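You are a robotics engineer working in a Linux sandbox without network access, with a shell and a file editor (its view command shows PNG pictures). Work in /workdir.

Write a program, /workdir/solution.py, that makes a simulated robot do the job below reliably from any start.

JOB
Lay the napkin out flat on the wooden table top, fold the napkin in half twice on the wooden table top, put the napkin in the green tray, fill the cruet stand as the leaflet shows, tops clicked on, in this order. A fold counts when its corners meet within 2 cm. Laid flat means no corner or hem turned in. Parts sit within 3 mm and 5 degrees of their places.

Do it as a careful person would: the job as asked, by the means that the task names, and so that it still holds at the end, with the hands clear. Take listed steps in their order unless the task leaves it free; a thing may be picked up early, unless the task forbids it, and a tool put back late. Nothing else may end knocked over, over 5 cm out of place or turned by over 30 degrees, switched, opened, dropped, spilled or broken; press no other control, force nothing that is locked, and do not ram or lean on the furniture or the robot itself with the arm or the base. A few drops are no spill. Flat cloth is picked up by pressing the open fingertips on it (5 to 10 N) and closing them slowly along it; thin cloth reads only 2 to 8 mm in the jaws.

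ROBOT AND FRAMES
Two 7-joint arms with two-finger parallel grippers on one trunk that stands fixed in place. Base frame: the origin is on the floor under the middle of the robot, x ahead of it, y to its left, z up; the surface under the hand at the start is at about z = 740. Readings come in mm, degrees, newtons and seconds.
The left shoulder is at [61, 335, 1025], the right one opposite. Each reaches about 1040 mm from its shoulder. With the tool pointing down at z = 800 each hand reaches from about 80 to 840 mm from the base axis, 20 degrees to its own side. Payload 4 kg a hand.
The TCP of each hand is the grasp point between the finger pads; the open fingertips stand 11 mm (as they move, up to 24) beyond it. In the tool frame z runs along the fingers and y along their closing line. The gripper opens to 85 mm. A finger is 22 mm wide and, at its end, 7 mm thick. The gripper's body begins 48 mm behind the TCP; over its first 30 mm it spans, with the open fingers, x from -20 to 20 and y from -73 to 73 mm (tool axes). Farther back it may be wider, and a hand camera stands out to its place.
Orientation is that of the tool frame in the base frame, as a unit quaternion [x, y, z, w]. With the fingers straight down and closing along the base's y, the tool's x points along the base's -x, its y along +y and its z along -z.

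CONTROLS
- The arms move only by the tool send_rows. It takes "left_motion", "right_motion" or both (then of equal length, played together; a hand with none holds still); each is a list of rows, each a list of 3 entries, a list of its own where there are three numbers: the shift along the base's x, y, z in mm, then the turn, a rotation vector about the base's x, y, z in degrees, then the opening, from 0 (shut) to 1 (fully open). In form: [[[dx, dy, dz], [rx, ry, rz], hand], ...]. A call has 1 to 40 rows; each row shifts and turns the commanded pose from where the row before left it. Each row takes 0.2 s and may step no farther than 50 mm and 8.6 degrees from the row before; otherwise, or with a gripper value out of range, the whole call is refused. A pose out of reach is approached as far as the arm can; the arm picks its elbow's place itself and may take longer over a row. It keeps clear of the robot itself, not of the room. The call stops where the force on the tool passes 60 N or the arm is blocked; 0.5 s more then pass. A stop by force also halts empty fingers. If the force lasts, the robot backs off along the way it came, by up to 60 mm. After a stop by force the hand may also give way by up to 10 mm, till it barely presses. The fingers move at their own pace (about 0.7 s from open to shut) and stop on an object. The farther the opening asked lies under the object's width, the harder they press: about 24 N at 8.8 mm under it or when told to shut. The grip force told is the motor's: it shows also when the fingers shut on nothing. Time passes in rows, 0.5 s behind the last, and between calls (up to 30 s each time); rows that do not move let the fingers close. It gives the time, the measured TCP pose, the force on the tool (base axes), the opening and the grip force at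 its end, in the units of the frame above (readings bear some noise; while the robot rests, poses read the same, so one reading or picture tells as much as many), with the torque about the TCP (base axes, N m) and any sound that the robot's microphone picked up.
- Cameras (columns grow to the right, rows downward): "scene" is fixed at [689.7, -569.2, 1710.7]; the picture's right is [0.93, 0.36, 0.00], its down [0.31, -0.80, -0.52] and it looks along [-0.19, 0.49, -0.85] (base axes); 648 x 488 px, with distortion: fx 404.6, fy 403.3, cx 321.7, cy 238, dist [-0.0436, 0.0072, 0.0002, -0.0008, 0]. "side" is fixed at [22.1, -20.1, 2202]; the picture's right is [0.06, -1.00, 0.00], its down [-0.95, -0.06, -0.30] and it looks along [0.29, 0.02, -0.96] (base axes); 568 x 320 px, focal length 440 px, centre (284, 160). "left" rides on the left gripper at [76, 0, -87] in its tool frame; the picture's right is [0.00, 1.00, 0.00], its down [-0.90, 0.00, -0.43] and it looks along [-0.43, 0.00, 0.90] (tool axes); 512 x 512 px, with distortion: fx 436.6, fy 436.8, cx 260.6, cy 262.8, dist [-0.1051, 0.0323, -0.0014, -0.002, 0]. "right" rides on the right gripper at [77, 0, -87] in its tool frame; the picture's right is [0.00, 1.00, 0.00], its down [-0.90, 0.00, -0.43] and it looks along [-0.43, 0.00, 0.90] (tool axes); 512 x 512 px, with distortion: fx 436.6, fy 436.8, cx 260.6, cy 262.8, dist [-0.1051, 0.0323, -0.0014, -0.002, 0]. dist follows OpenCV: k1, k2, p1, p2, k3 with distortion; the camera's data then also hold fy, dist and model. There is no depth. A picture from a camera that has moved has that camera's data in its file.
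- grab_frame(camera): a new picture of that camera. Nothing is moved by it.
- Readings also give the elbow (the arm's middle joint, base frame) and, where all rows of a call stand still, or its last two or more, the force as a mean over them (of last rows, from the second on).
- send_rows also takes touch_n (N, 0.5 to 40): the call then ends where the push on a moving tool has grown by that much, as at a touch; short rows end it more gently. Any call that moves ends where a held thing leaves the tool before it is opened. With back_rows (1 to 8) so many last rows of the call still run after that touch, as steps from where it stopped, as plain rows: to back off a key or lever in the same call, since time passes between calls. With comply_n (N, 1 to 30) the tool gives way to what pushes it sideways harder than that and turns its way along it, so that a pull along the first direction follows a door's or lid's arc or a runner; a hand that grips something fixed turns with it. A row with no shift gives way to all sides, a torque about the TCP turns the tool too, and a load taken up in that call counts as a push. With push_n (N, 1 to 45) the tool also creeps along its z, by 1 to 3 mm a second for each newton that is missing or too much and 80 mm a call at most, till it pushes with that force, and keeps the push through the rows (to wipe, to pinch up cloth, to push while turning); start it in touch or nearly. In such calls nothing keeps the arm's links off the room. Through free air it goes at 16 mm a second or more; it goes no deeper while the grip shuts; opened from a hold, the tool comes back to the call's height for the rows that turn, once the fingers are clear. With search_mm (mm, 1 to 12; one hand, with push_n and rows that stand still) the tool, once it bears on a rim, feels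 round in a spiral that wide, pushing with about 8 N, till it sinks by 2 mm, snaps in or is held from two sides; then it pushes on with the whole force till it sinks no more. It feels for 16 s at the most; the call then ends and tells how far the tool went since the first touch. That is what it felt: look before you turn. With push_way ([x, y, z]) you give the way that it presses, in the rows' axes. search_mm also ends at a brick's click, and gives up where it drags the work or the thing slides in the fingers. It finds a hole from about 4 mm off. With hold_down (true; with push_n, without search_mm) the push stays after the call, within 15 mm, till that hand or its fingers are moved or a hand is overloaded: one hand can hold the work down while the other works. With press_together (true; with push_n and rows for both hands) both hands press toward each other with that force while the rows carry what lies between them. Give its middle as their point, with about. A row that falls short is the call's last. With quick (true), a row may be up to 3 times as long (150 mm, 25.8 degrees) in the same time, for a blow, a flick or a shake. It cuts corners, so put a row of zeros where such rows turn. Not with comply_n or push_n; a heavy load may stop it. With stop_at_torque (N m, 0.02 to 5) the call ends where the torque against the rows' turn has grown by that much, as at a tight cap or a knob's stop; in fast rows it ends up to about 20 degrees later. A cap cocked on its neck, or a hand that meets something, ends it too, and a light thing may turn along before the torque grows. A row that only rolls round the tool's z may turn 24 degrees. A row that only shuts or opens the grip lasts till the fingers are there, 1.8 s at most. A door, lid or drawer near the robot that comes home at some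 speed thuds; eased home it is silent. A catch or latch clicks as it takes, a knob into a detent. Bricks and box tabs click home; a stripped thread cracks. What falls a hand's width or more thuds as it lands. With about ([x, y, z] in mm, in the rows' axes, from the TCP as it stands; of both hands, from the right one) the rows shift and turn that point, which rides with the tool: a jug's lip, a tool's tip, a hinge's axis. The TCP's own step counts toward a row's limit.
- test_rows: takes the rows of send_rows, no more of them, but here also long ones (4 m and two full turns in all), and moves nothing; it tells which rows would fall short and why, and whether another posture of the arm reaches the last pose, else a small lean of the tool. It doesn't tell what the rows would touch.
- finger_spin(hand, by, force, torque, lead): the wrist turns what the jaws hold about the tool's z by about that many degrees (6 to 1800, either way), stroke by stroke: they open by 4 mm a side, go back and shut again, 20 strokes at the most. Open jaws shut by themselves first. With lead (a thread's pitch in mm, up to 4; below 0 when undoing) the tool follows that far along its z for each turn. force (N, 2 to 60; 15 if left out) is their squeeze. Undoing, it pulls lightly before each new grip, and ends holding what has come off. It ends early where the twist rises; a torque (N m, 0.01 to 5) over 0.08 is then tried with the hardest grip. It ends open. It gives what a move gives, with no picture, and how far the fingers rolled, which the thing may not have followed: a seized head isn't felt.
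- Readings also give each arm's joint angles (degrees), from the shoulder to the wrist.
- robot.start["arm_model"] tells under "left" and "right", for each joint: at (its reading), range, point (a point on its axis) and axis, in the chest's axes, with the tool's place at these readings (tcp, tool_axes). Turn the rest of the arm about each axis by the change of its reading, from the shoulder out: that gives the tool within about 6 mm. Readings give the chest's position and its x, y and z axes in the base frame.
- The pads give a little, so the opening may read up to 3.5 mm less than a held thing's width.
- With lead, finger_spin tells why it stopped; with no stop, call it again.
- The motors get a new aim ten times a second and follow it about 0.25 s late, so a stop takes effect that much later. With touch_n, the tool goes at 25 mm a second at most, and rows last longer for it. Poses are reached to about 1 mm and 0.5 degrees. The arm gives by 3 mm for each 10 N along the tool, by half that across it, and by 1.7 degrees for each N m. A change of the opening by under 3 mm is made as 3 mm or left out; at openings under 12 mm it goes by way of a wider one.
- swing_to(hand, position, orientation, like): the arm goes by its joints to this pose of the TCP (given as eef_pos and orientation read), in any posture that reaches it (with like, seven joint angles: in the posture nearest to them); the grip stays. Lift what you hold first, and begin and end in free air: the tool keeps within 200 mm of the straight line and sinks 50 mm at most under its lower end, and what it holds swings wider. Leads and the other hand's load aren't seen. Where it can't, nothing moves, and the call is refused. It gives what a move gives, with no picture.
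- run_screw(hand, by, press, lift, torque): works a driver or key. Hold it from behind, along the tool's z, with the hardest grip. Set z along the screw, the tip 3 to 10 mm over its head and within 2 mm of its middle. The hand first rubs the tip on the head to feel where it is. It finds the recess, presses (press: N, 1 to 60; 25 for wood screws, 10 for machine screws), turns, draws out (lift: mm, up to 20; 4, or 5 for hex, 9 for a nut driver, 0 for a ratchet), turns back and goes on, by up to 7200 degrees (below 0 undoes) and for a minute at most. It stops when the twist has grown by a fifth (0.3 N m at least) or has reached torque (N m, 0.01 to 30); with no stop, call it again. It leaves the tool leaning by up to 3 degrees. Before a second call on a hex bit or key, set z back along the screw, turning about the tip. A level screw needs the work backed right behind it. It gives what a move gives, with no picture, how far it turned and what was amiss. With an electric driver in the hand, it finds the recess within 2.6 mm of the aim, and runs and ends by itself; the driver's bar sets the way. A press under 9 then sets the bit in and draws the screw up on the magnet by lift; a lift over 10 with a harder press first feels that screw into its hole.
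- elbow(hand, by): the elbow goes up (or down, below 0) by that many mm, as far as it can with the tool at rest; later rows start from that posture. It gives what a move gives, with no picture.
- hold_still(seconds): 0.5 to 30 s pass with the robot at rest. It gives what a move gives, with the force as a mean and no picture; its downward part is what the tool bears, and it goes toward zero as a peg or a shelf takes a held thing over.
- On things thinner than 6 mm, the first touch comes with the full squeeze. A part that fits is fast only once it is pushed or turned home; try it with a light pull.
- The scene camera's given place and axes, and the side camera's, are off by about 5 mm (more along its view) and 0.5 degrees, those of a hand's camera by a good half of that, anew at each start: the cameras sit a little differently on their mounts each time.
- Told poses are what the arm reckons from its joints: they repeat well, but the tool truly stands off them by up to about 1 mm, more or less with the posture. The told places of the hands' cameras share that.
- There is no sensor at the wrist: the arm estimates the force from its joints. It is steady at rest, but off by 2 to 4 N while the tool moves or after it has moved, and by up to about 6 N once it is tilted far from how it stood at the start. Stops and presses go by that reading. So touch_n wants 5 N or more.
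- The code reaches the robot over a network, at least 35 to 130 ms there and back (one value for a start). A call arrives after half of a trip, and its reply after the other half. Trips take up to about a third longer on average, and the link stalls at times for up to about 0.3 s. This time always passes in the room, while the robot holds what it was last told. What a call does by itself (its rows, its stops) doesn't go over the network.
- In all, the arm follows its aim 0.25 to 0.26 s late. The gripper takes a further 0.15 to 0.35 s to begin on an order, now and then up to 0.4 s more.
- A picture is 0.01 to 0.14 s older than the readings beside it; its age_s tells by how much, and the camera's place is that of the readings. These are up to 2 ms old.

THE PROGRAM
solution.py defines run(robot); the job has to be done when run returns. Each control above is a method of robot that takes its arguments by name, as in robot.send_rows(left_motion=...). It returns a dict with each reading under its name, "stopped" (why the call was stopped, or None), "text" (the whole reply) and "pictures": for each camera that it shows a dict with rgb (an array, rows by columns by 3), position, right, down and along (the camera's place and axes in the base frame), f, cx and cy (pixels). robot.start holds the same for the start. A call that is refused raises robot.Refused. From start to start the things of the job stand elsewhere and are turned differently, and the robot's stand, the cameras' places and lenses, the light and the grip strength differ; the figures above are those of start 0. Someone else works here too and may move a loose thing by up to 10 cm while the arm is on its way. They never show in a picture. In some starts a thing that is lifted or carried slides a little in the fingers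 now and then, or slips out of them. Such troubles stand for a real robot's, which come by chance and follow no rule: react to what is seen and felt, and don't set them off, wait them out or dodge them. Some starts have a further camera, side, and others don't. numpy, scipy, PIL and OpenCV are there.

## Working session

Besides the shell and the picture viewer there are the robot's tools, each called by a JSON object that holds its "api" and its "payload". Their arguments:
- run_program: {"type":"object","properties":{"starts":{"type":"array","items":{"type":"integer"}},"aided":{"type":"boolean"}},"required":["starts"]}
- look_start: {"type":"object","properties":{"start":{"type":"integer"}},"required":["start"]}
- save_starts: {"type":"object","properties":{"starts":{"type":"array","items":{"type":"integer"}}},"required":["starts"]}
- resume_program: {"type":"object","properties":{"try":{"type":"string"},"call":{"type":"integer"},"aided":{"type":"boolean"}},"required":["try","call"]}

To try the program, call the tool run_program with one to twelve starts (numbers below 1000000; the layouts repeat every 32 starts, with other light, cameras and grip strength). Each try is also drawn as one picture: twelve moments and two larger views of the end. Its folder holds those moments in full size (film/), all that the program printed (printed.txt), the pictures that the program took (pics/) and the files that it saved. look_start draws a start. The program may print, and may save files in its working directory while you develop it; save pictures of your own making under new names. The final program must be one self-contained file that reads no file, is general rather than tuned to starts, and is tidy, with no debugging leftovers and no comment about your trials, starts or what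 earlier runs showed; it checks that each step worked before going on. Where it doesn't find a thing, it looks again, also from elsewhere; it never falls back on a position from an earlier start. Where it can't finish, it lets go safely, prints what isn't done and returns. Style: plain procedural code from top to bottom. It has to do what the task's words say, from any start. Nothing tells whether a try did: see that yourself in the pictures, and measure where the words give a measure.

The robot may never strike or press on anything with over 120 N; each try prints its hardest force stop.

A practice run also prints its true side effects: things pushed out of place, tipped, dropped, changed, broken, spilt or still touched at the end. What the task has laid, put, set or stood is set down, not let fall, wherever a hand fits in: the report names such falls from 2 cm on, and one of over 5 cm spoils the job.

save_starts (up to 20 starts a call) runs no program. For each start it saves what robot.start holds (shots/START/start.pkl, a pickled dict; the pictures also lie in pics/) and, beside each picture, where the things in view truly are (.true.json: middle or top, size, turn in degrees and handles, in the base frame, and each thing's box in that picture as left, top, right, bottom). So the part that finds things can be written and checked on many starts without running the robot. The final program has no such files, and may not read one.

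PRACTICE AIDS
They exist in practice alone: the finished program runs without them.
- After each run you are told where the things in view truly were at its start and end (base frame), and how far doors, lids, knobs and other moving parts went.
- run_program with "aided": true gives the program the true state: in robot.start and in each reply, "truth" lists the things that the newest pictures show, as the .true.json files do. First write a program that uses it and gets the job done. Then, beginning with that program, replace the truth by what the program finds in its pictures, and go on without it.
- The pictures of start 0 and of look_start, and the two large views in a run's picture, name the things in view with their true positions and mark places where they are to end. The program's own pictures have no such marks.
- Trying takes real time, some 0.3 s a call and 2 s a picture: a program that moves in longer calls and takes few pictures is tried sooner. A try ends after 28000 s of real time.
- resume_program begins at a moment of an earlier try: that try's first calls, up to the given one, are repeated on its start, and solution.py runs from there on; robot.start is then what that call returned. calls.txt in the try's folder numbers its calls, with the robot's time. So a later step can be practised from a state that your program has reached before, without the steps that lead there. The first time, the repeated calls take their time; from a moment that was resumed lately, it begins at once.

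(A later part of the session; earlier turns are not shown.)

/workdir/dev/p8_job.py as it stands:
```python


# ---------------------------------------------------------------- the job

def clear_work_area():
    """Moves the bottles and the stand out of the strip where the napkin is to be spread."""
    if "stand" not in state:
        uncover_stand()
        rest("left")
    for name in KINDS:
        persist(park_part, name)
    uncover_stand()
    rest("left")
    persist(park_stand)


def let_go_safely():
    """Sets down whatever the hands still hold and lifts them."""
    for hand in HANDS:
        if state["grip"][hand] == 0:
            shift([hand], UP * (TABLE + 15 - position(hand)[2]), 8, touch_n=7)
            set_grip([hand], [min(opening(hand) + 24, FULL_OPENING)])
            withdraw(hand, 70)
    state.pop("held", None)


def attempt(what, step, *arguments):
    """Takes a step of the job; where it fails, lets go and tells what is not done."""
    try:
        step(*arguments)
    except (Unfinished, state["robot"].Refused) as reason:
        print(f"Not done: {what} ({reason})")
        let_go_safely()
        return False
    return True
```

```bash
cd /workdir && cat dev/p0_core.py dev/p6_cloth.py dev/p8_job.py dev/p9_run.py dev/labbase.py dev/xlib.py dev/lab.sh dev/jc.txt
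```

```text
import cv2
import numpy as np
from scipy import ndimage, optimize
from scipy.spatial.transform import Rotation

# All lengths are in mm and all angles in degrees, in the base frame.
HANDS = ("left", "right")
SHOULDER = {"left": np.array([61.0, 335.0, 1025.0]), "right": np.array([61.0, -335.0, 1025.0])}
UP = np.array([0.0, 0.0, 1.0])
FULL_OPENING = 85.0
CAMERA_IN_TOOL = np.array([76.5, 0.0, -87.0])
CAMERA_PITCH = 25.4
UPPER_ARM, FOREARM, TOOL_LENGTH = 420.8, 314.3, 310.0
ARM_REACH = (258.0, 716.0)

# What the program knows: the robot, its last reply, the grips asked for and all that was seen.
state = {}


class Unfinished(Exception):
    """A step of the job could not be done."""


class Lost(Exception):
    """The hand missed a thing, or no longer has it."""


# ---------------------------------------------------------------- geometry

def unit(vector):
    vector = np.asarray(vector, float)
    return vector / max(np.linalg.norm(vector), 1e-9)


def heading(vector):
    return np.degrees(np.arctan2(vector[1], vector[0]))


def direction(angle):
    return np.array([np.cos(np.radians(angle)), np.sin(np.radians(angle))])


def wrap(angle, period=360.0):
    return (angle + period / 2) % period - period / 2


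def at_height(xy, z):
    return np.array([xy[0], xy[1], z], float)


def distance(a, b):
    return float(np.linalg.norm(np.asarray(a)[:2] - np.asarray(b)[:2]))


def turn(rotation_vector):
    return Rotation.from_rotvec(rotation_vector, degrees=True).as_matrix()


def turn_between(first, second):
    return Rotation.from_matrix(second @ first.T).as_rotvec(degrees=True)


def tool_axes(yaw, lean=(0.0, 0.0)):
    """Fingers down with the camera on the side `yaw`, then tipped so that they point along `lean`."""
    return turn([lean[1], -lean[0], 0.0]) @ turn([0.0, 0.0, yaw]) @ np.diag([1.0, -1.0, -1.0])


def yaw_and_lean(axes):
    lean = unit(axes[:2, 2]) * np.degrees(np.arccos(np.clip(-axes[2, 2], -1, 1)))
    return heading(turn([-lean[1], lean[0], 0.0]) @ axes[:, 0]), lean


def bearing(hand, point):
    """The yaw at which the wrist is in the middle of its range."""
    return heading(np.asarray(point)[:2] - SHOULDER[hand][:2])


def arm_shape(hand, point, axes):
    """The wrist's distance from the shoulder, and how far the upper arm leans out with the elbow at its highest."""
    wrist = point - TOOL_LENGTH * axes[:, 2] - SHOULDER[hand]
    reach = np.linalg.norm(wrist)
    spread = np.arccos(min((UPPER_ARM ** 2 + reach ** 2 - FOREARM ** 2) / (2 * UPPER_ARM * reach), 1.0))
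    return reach, np.degrees(np.arccos(wrist[2] / reach) - spread)


def wrist_in_range(hand, point, axes, slack=0.0):
    """The upper arm has to stay leaning out: upright, it lets the shoulder wind round to its end stop."""
    reach, leaning = arm_shape(hand, point, axes)
    return ARM_REACH[0] - slack < reach < ARM_REACH[1] + slack and leaning > 10 - slack / 2


def comfortable(hand, point, axes):
    """Whether a pose lies well within the arm's range."""
    return wrist_in_range(hand, point, axes) and abs(wrap(yaw_and_lean(axes)[0] - bearing(hand, point))) <= 135


def eased(hand, point, axes):
    """The pose with the fingers leaning as much farther out or in as the arm's reach asks."""
    outward = direction(bearing(hand, point))
    for angle in sorted(range(-45, 60, 3), key=abs):
        leaning = turn([outward[1] * angle, -outward[0] * angle, 0.0]) @ axes
        if wrist_in_range(hand, point, leaning):
            return point, leaning
    return point, axes


# ---------------------------------------------------------------- motion

def reading(hand, name):
    return np.array(state["reply"][f"{hand}_{name}"], float)


def position(hand):
    return reading(hand, "eef_pos")


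def orientation(hand):
    return Rotation.from_quat(reading(hand, "orientation")).as_matrix()


def opening(hand):
    return float(reading(hand, "opening"))


def wound_yaw(hand):
    """The hand's yaw, with the full turn that its wrist stands in."""
    model = state["robot"].start["arm_model"][hand]
    sense = -np.sign(np.dot(model["axis"][6], model["tool_axes"][2]))
    rough = sense * reading(hand, "joint angles")[[4, 6]].sum() + bearing(hand, position(hand))
    return rough + wrap(yaw_and_lean(orientation(hand))[0] - rough)


def posture(hand, point, axes):
    """A pose as six numbers that can be blended without passing the wrist's end stop."""
    yaw, lean = yaw_and_lean(axes)
    return np.r_[point, bearing(hand, point) + wrap(yaw - bearing(hand, point)), lean]


def route(stops, speed=45.0, origin=None):
    """Poses along straight lines through stops {hand: (point, axes)}, from an origin or from where the hands are."""
    here = {hand: posture(hand, *origin[hand]) if origin else
            np.r_[position(hand), wound_yaw(hand), yaw_and_lean(orientation(hand))[1]] for hand in stops[0]}
    paths = {hand: [] for hand in here}
    turn_rate = min(8.0, speed / 3 + 1)
    for stop in stops:
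        steps = {hand: posture(hand, *pose) - here[hand] for hand, pose in stop.items()}
        count = int(max(max(np.linalg.norm(step[:3]) / speed, np.linalg.norm(step[3:]) / turn_rate)
                        for step in steps.values())) + 1
        for hand, step in steps.items():
            values = here[hand] + np.outer(np.arange(1, count + 1) / count, step)
            paths[hand] += [(value[:3], tool_axes(value[3], value[4:])) for value in values]
            here[hand] = values[-1]
    return paths


def path_to(goals, speed=45.0):
    return route([goals], speed)


def rows_along(paths):
    motions = {}
    for hand, path in paths.items():
        poses = [(position(hand), orientation(hand))] + list(path)
        motions[f"{hand}_motion"] = [
            [(b[0] - a[0]).tolist(), turn_between(a[1], b[1]).tolist(), state["grip"][hand] / FULL_OPENING]
            for a, b in zip(poses, poses[1:])]
    return motions


def send(motions, **options):
    """Plays rows of any number; returns why they were stopped, or None."""
    for first in range(0, len(next(iter(motions.values()))), 40):
        part = {name: rows[first:first + 40] for name, rows in motions.items()}
        state["reply"] = state["robot"].send_rows(**part, **options)
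        state["clicks"] += any(line.startswith("heard") and "snap" in line for line in state["reply"]["text"].splitlines())
        if state["reply"]["stopped"]:
            break
    return state["reply"]["stopped"]


def follow(paths, **options):
    return send(rows_along(paths), **options)


def move(hand, point, axes=None, speed=45.0, **options):
    axes = orientation(hand) if axes is None else axes
    return follow(path_to({hand: (np.asarray(point, float), axes)}, speed), **options)


def shift(hands, step, speed=45.0, **options):
    return follow(path_to({hand: (position(hand) + step, orientation(hand)) for hand in hands}, speed), **options)


def stands_at(hand, point, axes):
    return np.linalg.norm(position(hand) - point) < 4 and np.linalg.norm(turn_between(orientation(hand), axes)) < 3


def raise_elbow(hand, droop=45.0):
    """Brings the elbow back up where it has sunk to one side."""
    highest = SHOULDER[hand][2] + UPPER_ARM * np.cos(np.radians(arm_shape(hand, position(hand), orientation(hand))[1]))
    if highest - reading(hand, "elbow")[2] > droop:
        state["reply"] = state["robot"].elbow(hand=hand, by=float(highest - reading(hand, "elbow")[2]))


def in_reach(paths):
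    sparse = {hand: path[::-(len(path) // 40 + 1)][::-1] for hand, path in paths.items()}
    motions = rows_along(sparse)
    return "fall short" not in state["robot"].test_rows(**motions)["text"]


def set_grip(hands, widths, **options):
    """Takes the fingers through the given openings while the hands stand still."""
    still = [0.0, 0.0, 0.0]
    rows = [[still, still, float(width) / FULL_OPENING] for width in widths]
    state["grip"].update({hand: float(widths[-1]) for hand in hands})
    return send({f"{hand}_motion": rows for hand in hands}, **options)


def fingertip_reach(width):
    """How far the fingertips stand beyond the TCP at an opening."""
    return float(np.interp(width, [0, 20, 35, 50, 65, 75, 85], [24.4, 24.2, 23.3, 21.5, 18.5, 15.4, 11.0]))


# ---------------------------------------------------------------- cameras

def project(picture, points):
    """Pixel places of points."""
    offset = np.asarray(points, float) - picture["position"]
    depth = np.maximum(offset @ picture["along"], 1.0)
    x = np.clip(offset @ picture["right"] / depth, -1.2, 1.2)
    y = np.clip(offset @ picture["down"] / depth, -1.2, 1.2)
    k1, k2, p1, p2, k3 = picture.get("dist", np.zeros(5))
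    r = x * x + y * y
    scale = 1 + r * (k1 + r * (k2 + r * k3))
    return np.stack([picture["cx"] + picture["f"] * (x * scale + 2 * p1 * x * y + p2 * (r + 2 * x * x)),
                     picture["cy"] + picture.get("fy", picture["f"]) * (y * scale + p1 * (r + 2 * y * y) + 2 * p2 * x * y)], -1)


def sight_lines(picture, pixels):
    """Unit vectors from the camera through pixels."""
    matrix = np.array([[picture["f"], 0, picture["cx"]], [0, picture.get("fy", picture["f"]), picture["cy"]], [0, 0, 1]])
    flat = cv2.undistortPoints(np.asarray(pixels, float).reshape(-1, 1, 2), matrix,
                               np.asarray(picture.get("dist", np.zeros(5)), float)).reshape(-1, 2)
    lines = np.outer(flat[:, 0], picture["right"]) + np.outer(flat[:, 1], picture["down"]) + picture["along"]
    return lines / np.linalg.norm(lines, axis=1, keepdims=True)


def on_level(picture, pixels, z):
    """Where the sight lines through pixels meet the level z."""
    lines = sight_lines(picture, pixels)
    return picture["position"] + lines * ((z - picture["position"][2]) / lines[:, 2:])


def looking_down(camera_point, yaw=0.0, lean=(0.0, 0.0)):
    """The hand's pose that puts its camera at a point, looking down but for `lean`."""
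    axes = turn([lean[1], -lean[0], 0.0]) @ tool_axes(yaw, direction(yaw) * CAMERA_PITCH)
    return camera_point - axes @ CAMERA_IN_TOOL, axes


# ---------------------------------------------------------------- seeing the napkin

# The napkin's side, its stripes and the narrower stripe along each hem.
NAPKIN, STRIPE, HEM_STRIPE = 312.0, 14.65, 9.5


def napkin_shape(pictures, middle, z=TABLE + 1):
    """The napkin as seen from straight above: its outline, anticlockwise, and its cells of one mm. None if not in view."""
    red, places = plan_view(pictures, "red", middle, 360, z, 1)
    free = on_table(places)
    red = (free & (red > 0.5)).astype(np.uint8)
    checks = cv2.morphologyEx(red, cv2.MORPH_CLOSE, disc(31))
    cloth, pale = (plan_view(pictures, name, middle, 360, z, 1)[0] for name in ("cloth", "paleness"))
    cloth = (cloth > 0.5) & (pale > 0.7 * np.median(np.r_[pale[red > 0], 0]))
    rim = cv2.dilate(red, disc(31)) & cloth & (board_distance(places[..., :2]) > 1)
    count, labels, sizes, _ = cv2.connectedComponentsWithStats(cv2.morphologyEx(checks | rim, cv2.MORPH_OPEN, disc(5)))
    if count < 2 or sizes[1:, cv2.CC_STAT_AREA].max() < 5000:
        return None
    mask = ndimage.binary_fill_holes(labels == 1 + np.argmax(sizes[1:, cv2.CC_STAT_AREA]))
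    border = max(cv2.findContours(mask.astype(np.uint8), cv2.RETR_EXTERNAL, cv2.CHAIN_APPROX_NONE)[0], key=len)[:, 0]
    line = ndimage.gaussian_filter1d(places[border[:, 1], border[:, 0], :2], 1.5, axis=0, mode="wrap")
    if cv2.contourArea(line.astype(np.float32), oriented=True) < 0:
        line = line[::-1]
    return {"outline": line, "cells": places[mask][:, :2], "depth": ndimage.distance_transform_edt(mask)[mask]}


def corner_match(picture, values, sigma):
    """How well corners (x, y, heading of the first hem) match, for each colouring of the stripes at their two hems."""
    steps = np.arange(2.0, 39.0, 3.0)
    patch = np.stack(np.meshgrid(steps, steps, indexing="ij"), -1).reshape(-1, 2)
    stripes = np.floor((patch - HEM_STRIPE) / STRIPE)
    patterns = np.array([np.array([0.0, 0.4, 1.0])[((stripes + 1 + reds) % 2).sum(1).astype(int)]
                         for reds in ((0, 0), (0, 1), (1, 0), (1, 1))])
    hems = [np.vstack([np.c_[steps, 0 * steps + side], np.c_[0 * steps + side, steps]]) for side in (2.0, -2.0)]
    frames = turn(np.outer(values[:, 2], -UP))[:, :2]
    redness, inside, outside = (
        sample(softened(picture, name, sigma / 2), project(picture, np.c_[values[:, :2], 0 * values[:, 0] + TABLE + 2][:, None] + points @ frames))
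        for name, points in (("redness", patch), ("cloth", hems[0]), ("cloth", hems[1])))
    redness, patterns = (layer - layer.mean(1, keepdims=True) for layer in (redness, patterns))
    likeness = redness @ patterns.T / np.outer(np.linalg.norm(redness, axis=1) + 0.1, np.linalg.norm(patterns, axis=1))
    return likeness * np.maximum((inside - outside).mean(1, keepdims=True), 0)


def corner_near(picture, point, yaw, reach):
    """The best match for a corner of the napkin near a point: its place, its two hems, their colours and its score."""
    guesses = grid_about(point, reach, 3, yaw + np.arange(-20, 21, 5))
    values, score = best_fit(lambda values, sigma: corner_match(picture, values, sigma).max(1), guesses, [1.5, 1.5, 3])
    second_is_red, first_is_red = divmod(int(corner_match(picture, values[None], 1.0).argmax()), 2)
    return {"point": values[:2], "hems": direction(values[2] + np.array([0, 90])).T, "red": (first_is_red, second_is_red), "score": score}


def true_corners(shape):
    """The corners of the outline, each with how well it has the stripes of the napkin's own corners."""
    line = shape["outline"]
    ahead, behind = (np.roll(line, step, axis=0) - line for step in (-22, 22))
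    angle = (heading(behind.T) - heading(ahead.T)) % 360
    sharpest = np.nonzero((angle == ndimage.minimum_filter1d(angle, 31, mode="wrap")) & (angle < 135))[0]
    return [corner_near(shape["picture"], line[index], heading(ahead[index]) + angle[index] / 2 - 45, 6) for index in sharpest]


def as_rectangle(shape):
    """Straight lines through the outline's four sides: their corners, anticlockwise from the near right, their lengths and its worst stray."""
    line = shape["outline"]
    corners = cv2.boxPoints(cv2.minAreaRect(line.astype(np.float32))).astype(float)
    corners = corners[np.argsort(heading((corners - corners.mean(0)).T))]
    for _ in range(3):
        sides = []
        for first, second in zip(corners, np.roll(corners, -1, axis=0)):
            along = unit(second - first)
            share, off = (line - first) @ along / distance(first, second), (line - first) @ [-along[1], along[0]]
            near = line[(share > 0.08) & (share < 0.92) & (np.abs(off) < 40)]
            vx, vy, x, y = cv2.fitLine(np.vstack([near, first, second]).astype(np.float32), cv2.DIST_HUBER, 2, 0.01, 0.01)[:, 0]
            sides.append([vy, -vx, vy * x - vx * y])
        corners = np.array([np.linalg.lstsq(pair[:, :2], pair[:, 2], rcond=None)[0]
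                            for pair in np.stack([np.roll(sides, 1, axis=0), sides], 1)])
< truncated lines 335-394 >
...  print(f"Not done: {what} ({reason})")
        let_go_safely()
        return False
    return True


def run(robot):
    state.update(robot=robot, reply=robot.start, grip=dict.fromkeys(HANDS, FULL_OPENING), cameras={}, placed=[], clicks=0,
                 random=np.random.default_rng(0))
    if attempt("any of the job", first_look):
        attempt("clearing a place for the napkin", clear_work_area)
        attempt("the napkin", do_napkin)
        attempt("the cruet stand", fill_stand)
        for hand in HANDS:
            rest(hand)
FIX={128:[(475,-275,0),(421,302,-1),(702,-42,0)],130:[(425,-425,0),(332,219,0),(657,-259,-2)],133:[(475,-325,0),(379,282,-3),(690,-160,3)],134:[(475,-375,0),(388,253,11),(712,-111,-7)],136:[(525,-325,0),(442,267,-5),(719,-80,0)],138:[(425,-375,0),(328,274,8),(649,-172,2)],140:[(525,-275,0),(417,305,-6),(710,-58,0)],142:[(475,-375,0),(385,245,-17),(693,-130,-2)],149:[(525,-325,0),(458,308,2),(764,-84,12)],152:[(575,-425,0),(472,190,0),(776,-175,-1)],155:[(425,-425,0),(353,199,-6),(638,-195,-4)]}
PLY={134: [3, 2, 1, 0], 136: [3, 2, 1, 0], 138: [3, 2, 1, 0], 149: [3, 2, 1, 0]}
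def own():
    return np.array(true_of('napkin')[0]['own_corners'])
def tips(tag,cams=('scene',)):
    for c in cams: X['tag']=tag+'-'+c; state['robot'].grab_frame(camera=c)
    if not true_of('napkin'): return log('  TIP',tag,'unseen')
    C=own(); out=[]
    for h in HANDS:
        A=orientation(h); t=position(h)+A[:,2]*FINGERS; k=X.setdefault('k'+h,int(np.argmin(np.linalg.norm(C-t,axis=1))))
        o=A[:,1]*np.sign(A[:,1]@(t-position(HANDS[h=='left']))); f=np.cross(o,UP)*SIDE[h]; d=C[k]-t
        out.append(f"{h[0]}{k} out {d@o:.0f} fwd {d@f:.0f} up {d[2]:.0f} z{t[2]-740:.0f} o{opening(h)} |")
    log('  TIP',tag,X['file'][:4],*out)
def ply(tag,cams=('scene',)):
    for c in cams: X['tag']=tag+'-'+c; state['robot'].grab_frame(camera=c)
    if not true_of('napkin'): return log('  PLY',tag,'unseen')
    C=own()[X['ply']]; m=C[1]*[1,1,0]+[0,0,740]
    log('  PLY',tag,X['file'][:4],'B',m[:2].round(),*(f"{n}{(c-m).round().astype(int).tolist()}".replace(' ','') for n,c in zip('ABCD',C)),'max',round(max(distance(a,b) for a in C for b in C)),[opening(h) for h in HANDS])
def run(robot):
    resumed(robot,*FIX[START]); state['dropped']=[]; X['ply']=PLY.get(START); guarded(job)
    print(''.join(l for l in open('log.txt') if not l.startswith('    ')))

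def strip():
    c=as_rectangle(S:=see_napkin(work_middle()+[0,60]))[0]; closed,loose=(hem_middle(S['picture'],*c[p]) for p in([2,3],[0,1])); ply('strip')
    return closed,loose,unit(closed-loose),heading(closed-loose),np.array([work_middle()[0],c.mean(0)[1]])
def xp(hand,tip,yaw,pitch,width,force=8,away=0):
    pose=tip_pose(hand,at_height(tip,TABLE),yaw,-pitch,fingers=fingertip_reach(width)+.7)
    if come_over({hand:(pose[0]-pose[1][:,2]*40+at_height(direction(yaw)*away,0),pose[1])},width,15):
        move(hand,pose[0]-pose[1][:,2]*18,pose[1],speed=15); ply('over',(hand,)); pinch_up({hand:pose},width,force=force); ply('pinched',(hand,))
    else: log('  no way')
def finish(left,right,turns,middle,lag=0,hang=135):
    centre,span,angle=(left+right)/2,distance(left,right),heading(left-right); start,end=middle-[165,0],middle+[110,0]
    follow(route([pair_at(centre,TABLE+60,angle,span,turns,lag=lag),pair_at(centre-[30,0],TABLE+170,angle,span,turns,lag=lag)],20))
    follow(route([pair_at(start,TABLE+170,90,span*1.015,turns,lag=lag)],25)); ply('hang2',('right','scene'))
    lay_down(start,end,TABLE,hang,90,span*1.015,turns,lag=lag); ply('laid2',('right',))
    clear_off(); s=see_napkin(middle+[35,0]); ply('FOLDED'); return s
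def snap(tag,cams=('scene','left','right')):
    for c in cams: X['tag']=tag+'-'+c; state['robot'].grab_frame(camera=c)
    if not true_of('napkin'): return log('  AT',tag,'unseen')
    log('  AT',tag,X['file'][:4],*(f"{n}{(c-[0,0,740]).round().astype(int).tolist()}".replace(' ','') for n,c in zip('ABCD',own()[X['ply']])),*(f"{h[0]}{(position(h)+orientation(h)[:,2]*24-[0,0,740]).round().astype(int).tolist()}o{opening(h)}".replace(' ','') for h in HANDS),f"gap {gap_between({h:(position(h),orientation(h)) for h in HANDS},20):.0f} c{X['calls']}")
def cs(a): return direction(a)
def tip(h): return position(h)+orientation(h)[:,2]*24
def at_tip(p,yaw,lean): A=tool_axes(yaw,lean); return np.asarray(p,float)-A[:,2]*24,A
def intool(h,k):
    return ((own()[X['ply']][k]-tip(h))@orientation(h)).round().tolist()
def hook(name,f):
    g=globals()[name]
    def h(*a,**k): f('pre',*a); r=g(*a,**k); f('post',*a); return r
    globals()[name]=h
def drag(hand,hold,facing,points,trail=125,flip=180,pitch=0,cams=('scene','left')):
    here=at_height(hold,6); out=[]
    for p in points:
        p=np.array(p,float); n=int(np.linalg.norm(p-here)/14)+1; step=(p-here)/n; L=[]
        for i in range(n):
            here=here+step; facing+=np.degrees(step[:2]@direction(facing+90)/trail)
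            L.append({hand:tip_pose(hand,here+UP*TABLE,facing-flip,pitch)})
        follow(route(L,20)); snap(f'drag{facing:.0f}',cams)


import time, json, traceback
LOG=open('log.txt','w'); JL=open('joints.txt','w')
np.set_printoptions(suppress=True,linewidth=170,precision=1)
def log(*a):
    print(*a,file=LOG,flush=True)
X={'n':0,'calls':0,'truth':{},'tag':''}
class Spy:
    def __init__(s,robot): s.r=robot; s.start=robot.start; s.Refused=robot.Refused
    def __getattr__(s,name):
        def call(**k):
            r=getattr(s.r,name)(**k); X['calls']+=1
            if 'right_eef_pos' in r: print(X['calls'],name,r['clock'],*(f"{h[0]} {np.round(r[h+'_eef_pos'])} {np.round(r[h+'_joint angles'])}" for h in HANDS),file=JL,flush=True)
            if name=='grab_frame':
                X['n']+=1; h=k['camera']; p=r['pictures'][h]; f=f"x{X['n']:03d}_{X['tag']}"; X['file']=f
                cv2.imwrite(f+'.png',p['rgb'][:,:,::-1]); d={a:(v.tolist() if hasattr(v,'tolist') else v) for a,v in p.items() if a!='rgb'}
                if h in HANDS: d.update(hand=h,tcp=position(h).tolist(),axes=orientation(h).tolist(),opening=opening(h))
                d['truth']=X['last']=r.get('truth') or []; json.dump(d,open(f+'.json','w'))
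            elif name=='send_rows':
                hs=[h for h in HANDS if h+'_motion' in k]; o={a:v for a,v in k.items() if 'motion' not in a}
                extra=[l for l in r['text'].split('\n') if l.startswith(('heard','the right tool','the left tool')) or 'short' in l]
                if o or r['stopped'] or extra or X.get('all') or (len(k[hs[0]+'_motion'])==1 and not any(k[hs[0]+'_motion'][0][0])):
                    log(f"    c{X['calls']} t{r['clock']:.0f}",*(f"{h[0]}{np.array(r[h+'_eef_pos'])} F{np.array(r[h+'_contact_force']).round()} o{r[h+'_opening']}" for h in hs),o or '',(r['stopped'] or '').split(':',1)[-1][:46],[e[:130] for e in extra] or '',reading(hs[0],'joint angles').round() if 'short' in r['text'] else '')
            elif name=='test_rows' and 'fall short' in r['text']: log('    test:',r['text'][:170].replace('\n',' ').replace('(1 is at the shoulder)',''),reading([h for h in HANDS if h+'_motion' in k][0],'joint angles').round())
            elif name=='elbow': log('    elbow',reading(k['hand'],'joint angles').round(),'->',np.round(r[k['hand']+'_joint angles']))
            return r
        return call
def true_of(name):
    return [t for t in X.get('last',[]) if t['name']=={'pourer':'pourer','top':'shaker top'}.get(KINDS.get(name),{'stand':'cruet stand'}.get(name,name))]
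def short(a):
    if isinstance(a,dict): return a.get('name','{}')
    if isinstance(a,(float,np.floating)): return f'{a:.0f}'
    return a if isinstance(a,(str,int,bool)) else ''
def trace(name,after=None):
    f=globals()[name]
    def g(*a,**k):
        old=X['tag']; X['tag']=(name+'-'+str(short(a[0]) if a else '')).replace(' ','-').strip('-')
        if not after: log(f"{name} {' '.join(str(short(x)) for x in a)} c{X['calls']} t{state['reply']['clock']:.0f}")
        try: r=f(*a,**k)
        except Lost: log('  LOST in',name); raise
        finally: X['tag']=old
        if after: after(r,*a)
        return r
    g.__name__=name; globals()[name]=g
def a_locate(r,name,yaw):
    s=state[name]; c=s['foot']+s['axis']*height_of(name)/2; T=true_of(name); t=min(T,key=lambda t:distance(t['centre'],c)) if T else None
    log('  locate',name,X['file'][:4],c.round(),f"tilt {tilt_of(s['axis']):.0f} to {heading(s['axis']):.0f} s{s['score']:.2f}",*(('err',c-t['centre'],'tilt',t['tilt']) if t else ()))
def a_stand(r,yaw,*a):
    s=state['stand']; T=true_of('stand')
    log('  stand',X['file'][:4],s['foot'].round(),f"s{s['score']:.2f}",*(('err',s['foot']+13*UP-T[0]['centre'],round(wrap(s['yaw']-T[0]['yaw'],90),1)) if T else ()))
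    if not a and state['placed']:
        n=state['placed'][-1]; c=seat_of(n)+UP*height_of(n)/2; T=true_of(n)
        if T: t=min(T,key=lambda t:distance(t['centre'],c)); log('  PLACED',n,'true-seat',t['centre']-c,'tilt',t['tilt'])
def a_take(r,name,up): log('  took',name,*(('foot',r['foot'],'pitch',round(np.degrees(np.arctan2(r['axis'][0],-r['axis'][2]))),'gf',state['reply']['right_gripper_force']) if r else ('NONE',)))
def xinit(robot):
    state.update(robot=Spy(robot),reply=robot.start,cameras={},placed=[],clicks=0,random=np.random.default_rng(0),grip={h:(85.0 if robot.start[h+'_opening']>80 else 0.0 if robot.start[h+'_opening']<9 else robot.start[h+'_opening']) for h in HANDS})
    for n in('survey','set_aside','lay_ready','recover','mount','park_stand','fit_in','press_home','first_look'): trace(n)
    trace('locate',a_locate); trace('locate_stand',a_stand); trace('take',a_take); trace('sits_in_place',lambda r,n:log('  sits',n,r)); before('let_go',lambda:'held' in state and 'stand' in state and log('  depth',round(foot_height(state['held'])-seat_of(state['held']['name'])[2],1))); X['t0']=time.time()
def guarded(f,*a):
    try: f(*a); log('DONE',f.__name__,f"t{state['reply']['clock']:.0f} real {time.time()-X['t0']:.0f}"); return True
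    except Unfinished as e: log('UNFINISHED',f.__name__,e)
    except Exception: log('CRASH',traceback.format_exc()[-900:])

def plan_png(shape,tag,marks=()):
    p=shape['picture']; o=np.arange(-200,200,1.0); mid=(shape['outline'].min(0)+shape['outline'].max(0))/2; P=np.stack(np.meshgrid(mid[0]-o,mid[1]-o,[741.],indexing='ij'),-1)[:,:,0]
    im=cv2.remap(p['rgb'][:,:,::-1].copy(),project(p,P).astype(np.float32),None,cv2.INTER_CUBIC); px=lambda q:(int(round(mid[1]-q[1]+200)),int(round(mid[0]-q[0]+200)))
    for q in shape['outline'][::5]: cv2.circle(im,px(q),0,(255,255,0),-1)
    for i,q in enumerate(shape['truth'].get('own_corners',[])): cv2.putText(im,str(i),px(q),0,0.45,(255,0,0),2); cv2.circle(im,px(q),2,(255,0,0),-1)
    for a,b,col in marks: cv2.line(im,px(a),px(b),col,2)
    cv2.putText(im,tag,(4,392),0,0.6,(0,255,255),2); cv2.imwrite(shape['file'],im)
def a_see(shape,*a):
    T=true_of('napkin'); t=shape['truth']=T[0] if T else {}; c,sides,stray=as_rectangle(shape); shape['file']='n'+X['file'][1:4]+'.png'; X['shape']=shape
    C=np.array(t.get('own_corners',np.zeros((4,3)))); d=lambda i,j:round(distance(C[i],C[j])); D=sorted(d(i,j) for i in range(4) for j in range(i))
    shape['tag']=f"{t.get('lies_open')} "+(f"gap {D[-1]}" if D[-1]<60 else f"gaps {D[0]},{D[1]}" if D[1]<60 else '')+f" st{stray:.0f}"; plan_png(shape,shape['tag'])
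    log('  SEE',shape['file'],shape['tag'],'sides',sides.round(),'z',C[:,2]-740,'top',t.get('top_z'),'mid',c.mean(0).round())
def a_pinch(r,poses,width,*a):
    log('  pinch',width,*(f"{h[0]} yaw {yaw_and_lean(p[1])[0]:.0f} lean {np.linalg.norm(yaw_and_lean(p[1])[1]):.0f} o{opening(h)}" for h,p in poses.items()))
    if 'shape' in X: plan_png(X['shape'],X['shape']['tag'],[((p[0]+p[1][:,2]*24-p[1][:,1]*width/2),(p[0]+p[1][:,2]*24+p[1][:,1]*width/2),(0,255,0) if h=='left' else (255,0,255)) for h,p in poses.items()])
def a_corners(r,*a): log('  corners',*(f"{k['score']:.2f}{k['red']}:{np.argmin(D)}/{D.min():.0f}".replace(', ','') for k in r[:5] for D in [np.linalg.norm(np.array(X['shape']['truth'].get('own_corners',np.zeros((4,3))))[:,:2]-k['point'],axis=1)]))
def a_lay(r,start,end,floor,hang,angle,span,turns,lag=0):
    log('  laid',start.round(),end.round(),f'span {span:.0f}',*(f"{h[0]} o{opening(h)} err {np.linalg.norm(position(h)-pair_at(end,floor+6,angle,span,turns)[h][0]):.0f}" for h in turns))
    pass
def napkin_traces():
    for n in('spread','smooth','fetch_napkin','fold_first','fold_second','put_in_tray','uncover_stand'): trace(n)
    trace('see_napkin',a_see); trace('pinch_up',a_pinch); trace('known_corners',a_corners); trace('lay_down',a_lay); trace('corners_meet',a_meet)
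    trace('choose_holds',lambda r,*a:log('  holds',r and ''.join('C' if 'corner' in h else 'a' for h in r['holds'].values())+f" span {r['span']:.0f} way {r['way']} angle {r['angle']:.0f}"))
    trace('locate_tray',lambda r:log('  tray',state['tray']))
def a_meet(r,shape,loose=0):
    c=np.roll(as_rectangle(shape)[0],-loose,axis=0); L=shape['outline'][np.linalg.norm(shape['outline']-c[0],axis=1)<60]; o=heading(c[0]-c[2])
    log('  MEET',bool(r),shape['tag'],[round(distance(*L[np.argmax(L@direction(o+np.array([-a,a])),axis=0)])) for a in (27,31,35)] if len(L) else '',(np.array(shape['truth'].get('own_corners',np.zeros((4,3))))-[0,0,740]).astype(int).tolist())

def resumed(robot,board,tray,leaflet):
    r=robot.hold_still(seconds=0.5); robot.start.update({k:v for k,v in r.items() if k not in robot.start})
    robot.start.setdefault('arm_model',{'left':{'axis':[[0,0,-1]]*7,'tool_axes':[[0,0,-1]]*3},'right':{'axis':[[0,0,1]]*7,'tool_axes':[[0,0,-1]]*3}})
    xinit(robot); napkin_traces(); state['reply']=r
    for k,v in (('board',board),('tray',tray),('leaflet',leaflet)): state[k]={'foot':np.array([v[0],v[1],740.]),'yaw':v[2]}
def peek(tag,cams=('scene',)):
    for c in cams: X['tag']=tag+'-'+c; state['robot'].grab_frame(camera=c)
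    T=true_of('napkin')
    if T: C=np.array(T[0]['own_corners']); log('  PEEK',tag,X['file'][:4],(C-[0,0,740]).astype(int).tolist(),'top',T[0]['top_z'],[opening(h) for h in HANDS])
def before(name,f):
    g=globals()[name]; globals()[name]=lambda *a,**k:(f(),g(*a,**k))[1]
def after(name,f):
    g=globals()[name]; globals()[name]=lambda *a,**k:(g(*a,**k),f())[0]
#!/bin/bash
# lab.sh START 'python body of job()'
cd /workdir; (cat dev/labbase.py; echo "START=$1"; echo "def job():"; echo "$2" | sed 's/^/    /') > dev/x7.py; dev/build.sh x7
rest("right"); log(reading("right","joint angles"))
s=see_napkin(np.array([466.,73])); ply("start")
hook("pinch",lambda w,*a: w=="post" and snap("pinched",("left",)))
F=follow
def fol(paths,**k):
    if len(paths.get("left",[]))>15 and state["grip"]["left"]==0:
        m=len(paths["left"])
        for i,j in ((0,.45),(.45,.72),(.72,1)): F({h:L[int(i*m):int(j*m)] for h,L in paths.items()}); snap(f"sled{j}",("left",))
    else: return F(paths,**k)
globals()["follow"]=fol
s=put_in_tray(s); ply("TRAY"); log(corners_meet(s,1),in_tray(s))
```

```bash
cd /workdir && cat dev/p1_look.py dev/p2_room.py
```

```text
# ---------------------------------------------------------------- pictures

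# Tints are the logs of red over green and of green over blue; colours are ranges of tint, less the wood's.
WOOD_TINT = np.array([0.38, 0.47])
COLOURS = {"oil cruet": ((-9, -0.5), (0.0, 9)), "vinegar cruet": ((-0.15, 9), (-9, -0.6)),
           "cheese shaker": ((-0.25, 0.3), (0.6, 9)), "chili shaker": ((0.55, 9), (-0.5, 0.3)),
           "grey": ((-0.55, -0.12), (-0.6, -0.15)), "tray": ((-9, -0.38), (-0.55, -0.05)),
           "stand": ((-0.17, 0.15), (-0.45, -0.13)), "red": ((0.22, 9), (-0.7, -0.05)), "cloth": ((-0.42, 9), (-0.8, -0.15))}


def blurred(layer, sigma):
    return cv2.GaussianBlur(layer, (0, 0), sigma)


def disc(size):
    return cv2.getStructuringElement(cv2.MORPH_ELLIPSE, (int(size) | 1, int(size) | 1))


def edge_field(logs):
    """Edges as vectors at twice their angle, of a length that levels off at one."""
    across, down = (cv2.Sobel(logs, cv2.CV_32F, *order, scale=1 / 8) for order in ((1, 0), (0, 1)))
    field = np.dstack([(down ** 2 - across ** 2).mean(2), (-2 * across * down).mean(2)])
    length = np.linalg.norm(field, axis=2, keepdims=True) + 1e-9
    return field / np.sqrt(length) / (np.sqrt(length) + 0.05)


def finger_mask(picture, point, axes, width):
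    mask = np.zeros(picture["rgb"].shape[:2], np.uint8)
    for side in (1, -1):
        corners = [(x, side * (width / 2 + y), fingertip_reach(width) - back)
                   for half, ys, back in ((13, (-2, 10), -2), (14, (-2, 22), 36), (20, (-8, 40), 60))
                   for x in (half, -half) for y in ys]
        outline = cv2.convexHull(project(picture, point + np.array(corners) @ axes.T).astype(np.int32))
        cv2.fillConvexPoly(mask, outline, 1)
    return mask > 0


def prepared(picture, hand, point, axes, width):
    """Adds to a picture its colours as told from the table's wood, its edges and its dark spots."""
    picture = {key: np.array(value, float) if isinstance(value, list) else value for key, value in picture.items()}
    logs = np.log(blurred(picture["rgb"].astype(np.float32), 0.8) + 6)
    tint = logs[..., :2] - logs[..., 1:]
    picture.update(light=logs.mean(2), edges=edge_field(logs))
    if hand not in state["cameras"]:
        wood = np.linalg.norm(tint - WOOD_TINT, axis=2) < 0.3
        state["cameras"][hand] = {"wood": np.median(tint[wood], axis=0), "shift": mount_shift(picture, point, axes, width)}
    picture["position"] = picture["position"] + axes @ state["cameras"][hand]["shift"]
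    picture["tint"] = tint - state["cameras"][hand]["wood"]
    picture["clear"] = (~finger_mask(picture, point, axes, width)).astype(np.float32)
    return picture


def look(hand):
    picture = state["robot"].grab_frame(camera=hand)["pictures"][hand]
    return prepared(picture, hand, position(hand), orientation(hand), opening(hand))


def sample(layer, pixels):
    """A layer's values at pixel places; zero outside the picture."""
    flat = pixels.reshape(-1, 2).astype(np.float32)
    rows = np.resize(flat, (len(flat) // 1024 + 1, 1024, 2))
    values = cv2.remap(layer, rows, None, cv2.INTER_LINEAR)
    return values.reshape(-1, *layer.shape[2:])[:len(flat)].reshape(*pixels.shape[:-1], *layer.shape[2:])


def edge_match(picture, points, tangents, sigma):
    """How well the picture has edges that run along the tangents at the points."""
    pixels = project(picture, points)
    run = project(picture, points + tangents) - pixels
    angle = 2 * np.arctan2(run[..., 1], run[..., 0])
    field = sample(softened(picture, "edges", sigma), pixels)
    return field[..., 0] * np.cos(angle) + field[..., 1] * np.sin(angle)


def step_up(values, level, width):
    return np.clip((values - level) / width + 0.5, 0, 1)


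def cue(picture, name):
    """How much each pixel shows a colour, a small hole or something black, from 0 to 1."""
    light = picture["light"]
    per_mm = picture["f"] / (picture["position"][2] - TABLE)
    if name == "checks":
        return cv2.morphologyEx(cue(picture, "red"), cv2.MORPH_CLOSE, np.ones((int(26 * per_mm) | 1,) * 2))
    if name == "redness":
        return step_up(picture["tint"][..., 0], 0.1, 0.8)
    if name == "paleness":
        return -picture["tint"][..., 1]
    if name == "hole":
        xx, yy, xy = (cv2.Sobel(blurred(light, per_mm), cv2.CV_32F, *order, scale=0.25) for order in ((2, 0), (0, 2), (1, 1)))
        return step_up(((xx + yy) / 2 - np.hypot((xx - yy) / 2, xy)) * (per_mm ** 2 + 1), 0.08, 0.12)
    if name == "black":
        around = cv2.morphologyEx(light, cv2.MORPH_CLOSE, np.ones((int(45 * per_mm) | 1,) * 2))
        return step_up(around - light, 0.6, 1.0) * step_up(-np.abs(picture["tint"][..., 0] + 0.3), -0.2, 0.15)
    bounds = [step_up(picture["tint"][..., index], low, 0.14) * step_up(-picture["tint"][..., index], -high, 0.14)
              for index, (low, high) in enumerate(COLOURS[name])]
    return bounds[0] * bounds[1]


def softened(picture, name, sigma):
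    if (name, sigma) not in picture:
        layer = picture[name] if name in picture else cue(picture, name)
        picture[name, sigma] = blurred(layer, sigma)
    return picture[name, sigma]


def best_fit(score, guesses, spread):
    """The values, from the guesses on, that score best, and their score. The pictures sharpen as it goes."""
    random, values, spread = np.random.default_rng(0), np.array(guesses, float), np.array(spread, float)
    for sigma in (2.0, 2.0, 2.0, 1.0, 1.0, 1.0, 1.0, 1.0, 1.0):
        marks = score(values, sigma)
        best = values[np.argsort(-marks)[:12]]
        values = np.vstack([best, np.repeat(best, 14, axis=0) + random.normal(size=(14 * len(best), len(spread))) * spread])
        spread = spread * 0.66
    return best[0], float(marks.max())


def mount_shift(picture, point, axes, width):
    """How far the camera sits from its told place, in the tool frame, judged by where it sees the fingertips."""
    tip, half = fingertip_reach(width), width / 2
    marks = [((x, half, tip), (0, -0.7, 0.7)) for x in np.linspace(-9, 6, 8)]
    marks += [((-11, half, tip - back), (-0.7, -0.7, 0)) for back in np.linspace(4, 24, 8)]
    marks += [((8, half + y, tip), (0.7, 0, 0.7)) for y in np.linspace(2, 5, 8)]
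    points, outward = np.concatenate([marks, np.array(marks) * [1, -1, 1]]).transpose(1, 0, 2)

    def score(shifts, sigma):
        inside, outside = (sample(softened(picture, "light", sigma),
                                  project(picture, point + (points + side * sigma * outward - shifts[:, None]) @ axes.T))
                           for side in (-0.4, 0.4))
        return np.tanh(np.exp(outside - inside) / 3 - 1 / 3).mean(1)

    return best_fit(score, np.mgrid[-8:9:2, -8:9:2, -8:9:4].reshape(3, -1).T, [1.5, 1.5, 2.0])[0]


# ---------------------------------------------------------------- keeping clear

TABLE = 740.0
TABLE_SIZE, TABLE_MIDDLE = np.array([800.0, 1280.0]), np.array([160.0, 140.0])
BOARD = np.array([340.0, 230.0, 8.0])
STAND = np.array([132.0, 132.0, 26.0])
TRAY = np.array([220.0, 220.0, 22.0])
LEAFLET_WIDTH, LEAFLET_HEIGHT, LEAFLET_DEPTH, LEAFLET_LEAN = 420.0, 265.0, 193.0, 34.0
WELL_SPACING, WELL_RADIUS = 68.0, 23.25
OUT_OF_REACH = "out of reach"

# Each kind of part as cylinders (radius, from, to) along its axis, and where the fingertips take it.
SHAPES = {"cruet": [(22.5, 0, 72), (16.0, 72, 84), (9.3, 84, 108)], "shaker": [(22.5, 0, 72)],
          "pourer": [(13.0, 0, 16), (4.5, 16, 26), (2.4, 26, 40)], "top": [(22.5, 0, 16)]}
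MIDDLE = {"cruet": 44.0, "shaker": 36.0, "pourer": 7.0, "top": 16.0}
KINDS = {"oil cruet": "cruet", "vinegar cruet": "cruet", "cheese shaker": "shaker", "chili shaker": "shaker",
         "first pourer": "pourer", "second pourer": "pourer", "first top": "top", "second top": "top"}


def radius_of(name):
    return SHAPES[KINDS[name]][0][0]


def height_of(name):
    return SHAPES[KINDS[name]][-1][2]


def middle_of(name):
    return state[name]["foot"] + state[name]["axis"] * MIDDLE[KINDS[name]]


def local(thing, points):
    """Points in the level frame of a thing with a foot and a yaw."""
    return (np.asarray(points, float) - thing["foot"]) @ turn([0.0, 0.0, thing["yaw"]])


def box_distance(offsets, half_sizes):
    excess = np.abs(offsets) - half_sizes
    return np.linalg.norm(np.maximum(excess, 0), axis=-1) + np.minimum(excess.max(-1), 0)


def board_distance(xy):
    """How far points lie outside the serving board; below zero on it."""
    points = np.concatenate([xy, np.zeros_like(xy[..., :1])], -1)
    return box_distance(local(state["board"], points)[..., :2], BOARD[:2] / 2)


def floor_at(xy):
    return TABLE + BOARD[2] * (board_distance(np.asarray(xy, float)[..., :2]) < 0)


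def room_at(points, ignore=()):
    """The distance from each point to the nearest thing on the table, or to the walls at its far and right edges."""
    leaflet = local(state["leaflet"], points)
    face = leaflet @ [-np.cos(np.radians(LEAFLET_LEAN)), 0.0, np.sin(np.radians(LEAFLET_LEAN))]
    block = box_distance(leaflet - [LEAFLET_DEPTH / 2, 0, 0], [LEAFLET_DEPTH / 2, LEAFLET_WIDTH / 2, LEAFLET_HEIGHT])
    from_middle = (points[..., :2] - state["board"]["foot"][:2] - TABLE_MIDDLE) * [1, -1]
    room = np.minimum(np.maximum(face, block), (TABLE_SIZE / 2 - from_middle).min(-1))
    for name, size in (("tray", TRAY), ("stand", STAND)):
        if name in state and name not in ignore:
            room = np.minimum(room, box_distance(local(state[name], points), size * [0.5, 0.5, 1.0]))
    for name, kind in KINDS.items():
        if name in state and name not in ignore:
            offsets = points - state[name]["foot"]
            along = offsets @ state[name]["axis"]
            across = np.linalg.norm(offsets - along[..., None] * state[name]["axis"], axis=-1)
            for radius, low, high in SHAPES[kind]:
                inside = np.stack([across, along - (low + high) / 2], -1)
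                room = np.minimum(room, box_distance(inside, [radius, (high - low) / 2]))
    return room


def hand_balls(width):
    """Balls (x, y, z, radius) in the tool frame that cover the hand at an opening."""
    tip, half = fingertip_reach(width), width / 2
    finger = [(6, 3.5, 5, 5), (6, 3.5, 17, 5), (6, 5, 29, 6), (7, 12, 45, 11), (7, 18, 62, 13)]
    balls = [(a * x, b * (half + y), tip - back, radius) for x, y, back, radius in finger for a in (1, -1) for b in (1, -1)]
    balls += [(0, y, -68, 21) for y in (-40, 0, 40)]
    balls += [(0, 0, z, 45) for z in (-115, -150, -190, -230, -270, -310)]
    return np.array(balls + [(80, 0, -100, 32), (45, 0, -195, 45)], float)


def hand_room(poses, width, ignore=(), load=None):
    """The least room that the hand, and balls that it carries, have at any of the poses."""
    balls = hand_balls(width) if load is None else np.vstack([hand_balls(width), load])
    points = np.array([point + balls[:, :3] @ axes.T for point, axes in poses])
    over_table = np.where(balls[:, 3] > 25, points[..., 2] - TABLE - BOARD[2], np.inf)
    return float((np.minimum(room_at(points, ignore), over_table) - balls[:, 3]).min())


def floor_room(point, axes, width):
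    """How far the hand stays above the table and the board."""
    balls = hand_balls(width)
    centres = point + balls[:, :3] @ axes.T
    floor = TABLE + BOARD[2] * (board_distance(centres[:, :2]) < balls[:, 3] + 1)
    return float((centres[:, 2] - balls[:, 3] - floor).min())


def way_to(hand, point, axes, ignore=(), load=None):
    """Stops that lead up, across and down to a pose, no higher than it takes to clear everything."""
    start, start_axes = position(hand), orientation(hand)
    farther, nearer = (start, point) if start[0] > point[0] else (point, start)
    ways = []
    for level in np.arange(min(start[2], point[2]), 1150.0, 15.0):
        first = eased(hand, at_height(start, max(level, start[2])), start_axes)
        last = eased(hand, at_height(point, max(level, point[2])), axes)
        corner = eased(hand, np.array([nearer[0], farther[1], max(first[0][2], last[0][2])]), axes if farther is point else start_axes)
        for stops in ([last], [corner, last]):
            crossing = route([{hand: pose} for pose in stops], 25.0, {hand: first})[hand]
            room = hand_room([first] + crossing, state["grip"][hand], ignore, load)
            if not all(wrist_in_range(hand, *pose, slack=10) for pose in crossing):
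                room = min(room, 10) - 5
            ways.append((room, ([first] if level > start[2] else []) + stops + ([(point, axes)] if level > point[2] else [])))
            if room > 14:
                return ways[-1][1]
    return max(ways, key=lambda way: way[0])[1]


def travel(hand, point, axes, speed=45.0, ignore=(), load=None):
    """Takes a hand to a pose over the things in its way. Returns why it is not there, or None."""
    raise_elbow(hand)
    paths = route([{hand: pose} for pose in way_to(hand, point, axes, ignore, load)], speed)
    if not in_reach(paths):
        return OUT_OF_REACH
    return follow(paths) or (None if stands_at(hand, point, axes) else OUT_OF_REACH)


def withdraw(hand, height, speed=20.0):
    """Lifts an empty hand."""
    goal = eased(hand, position(hand) + UP * height, orientation(hand))
    if move(hand, *goal, speed=speed):
        move(hand, *goal, speed=speed)


def outside_work_area(xy):
    """How far points lie to the right of the strip between the board and the tray, where the napkin is folded."""
    return BOARD[1] / 2 - local(state["board"], np.c_[xy, np.zeros(len(xy))])[:, 1]


def free_spots(near, radius, ignore=(), clear_of_work=None):
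    """Level places with room for a thing and for the hand that takes it again, the nearest to a point first."""
    board = state["board"]["foot"]
    grid = np.stack(np.meshgrid(board[0] + np.arange(-200, 300, 8.0), board[1] + np.arange(-460, 460, 8.0)), -1).reshape(-1, 2)
    table = box_distance(grid - board[:2] - TABLE_MIDDLE, TABLE_SIZE / 2) < -radius - 25
    reach = np.linalg.norm(grid - SHOULDER["right"][:2], axis=1)
    level = (board_distance(grid) > radius + 4) | (board_distance(grid) < -min(radius, 50) - 4)
    grid = grid[level & table & (reach > 280 + radius) & (reach < 630 - radius)]
    if clear_of_work is not None:
        grid = grid[outside_work_area(grid) > clear_of_work]
    points = np.c_[grid, floor_at(grid)]
    crowding = np.maximum(max(radius + 25, 68) - room_at(points + 10 * UP, ignore), 0)
    return points[np.argsort(np.linalg.norm(grid - near[:2], axis=1) + crowding ** 2 / 3)]
```

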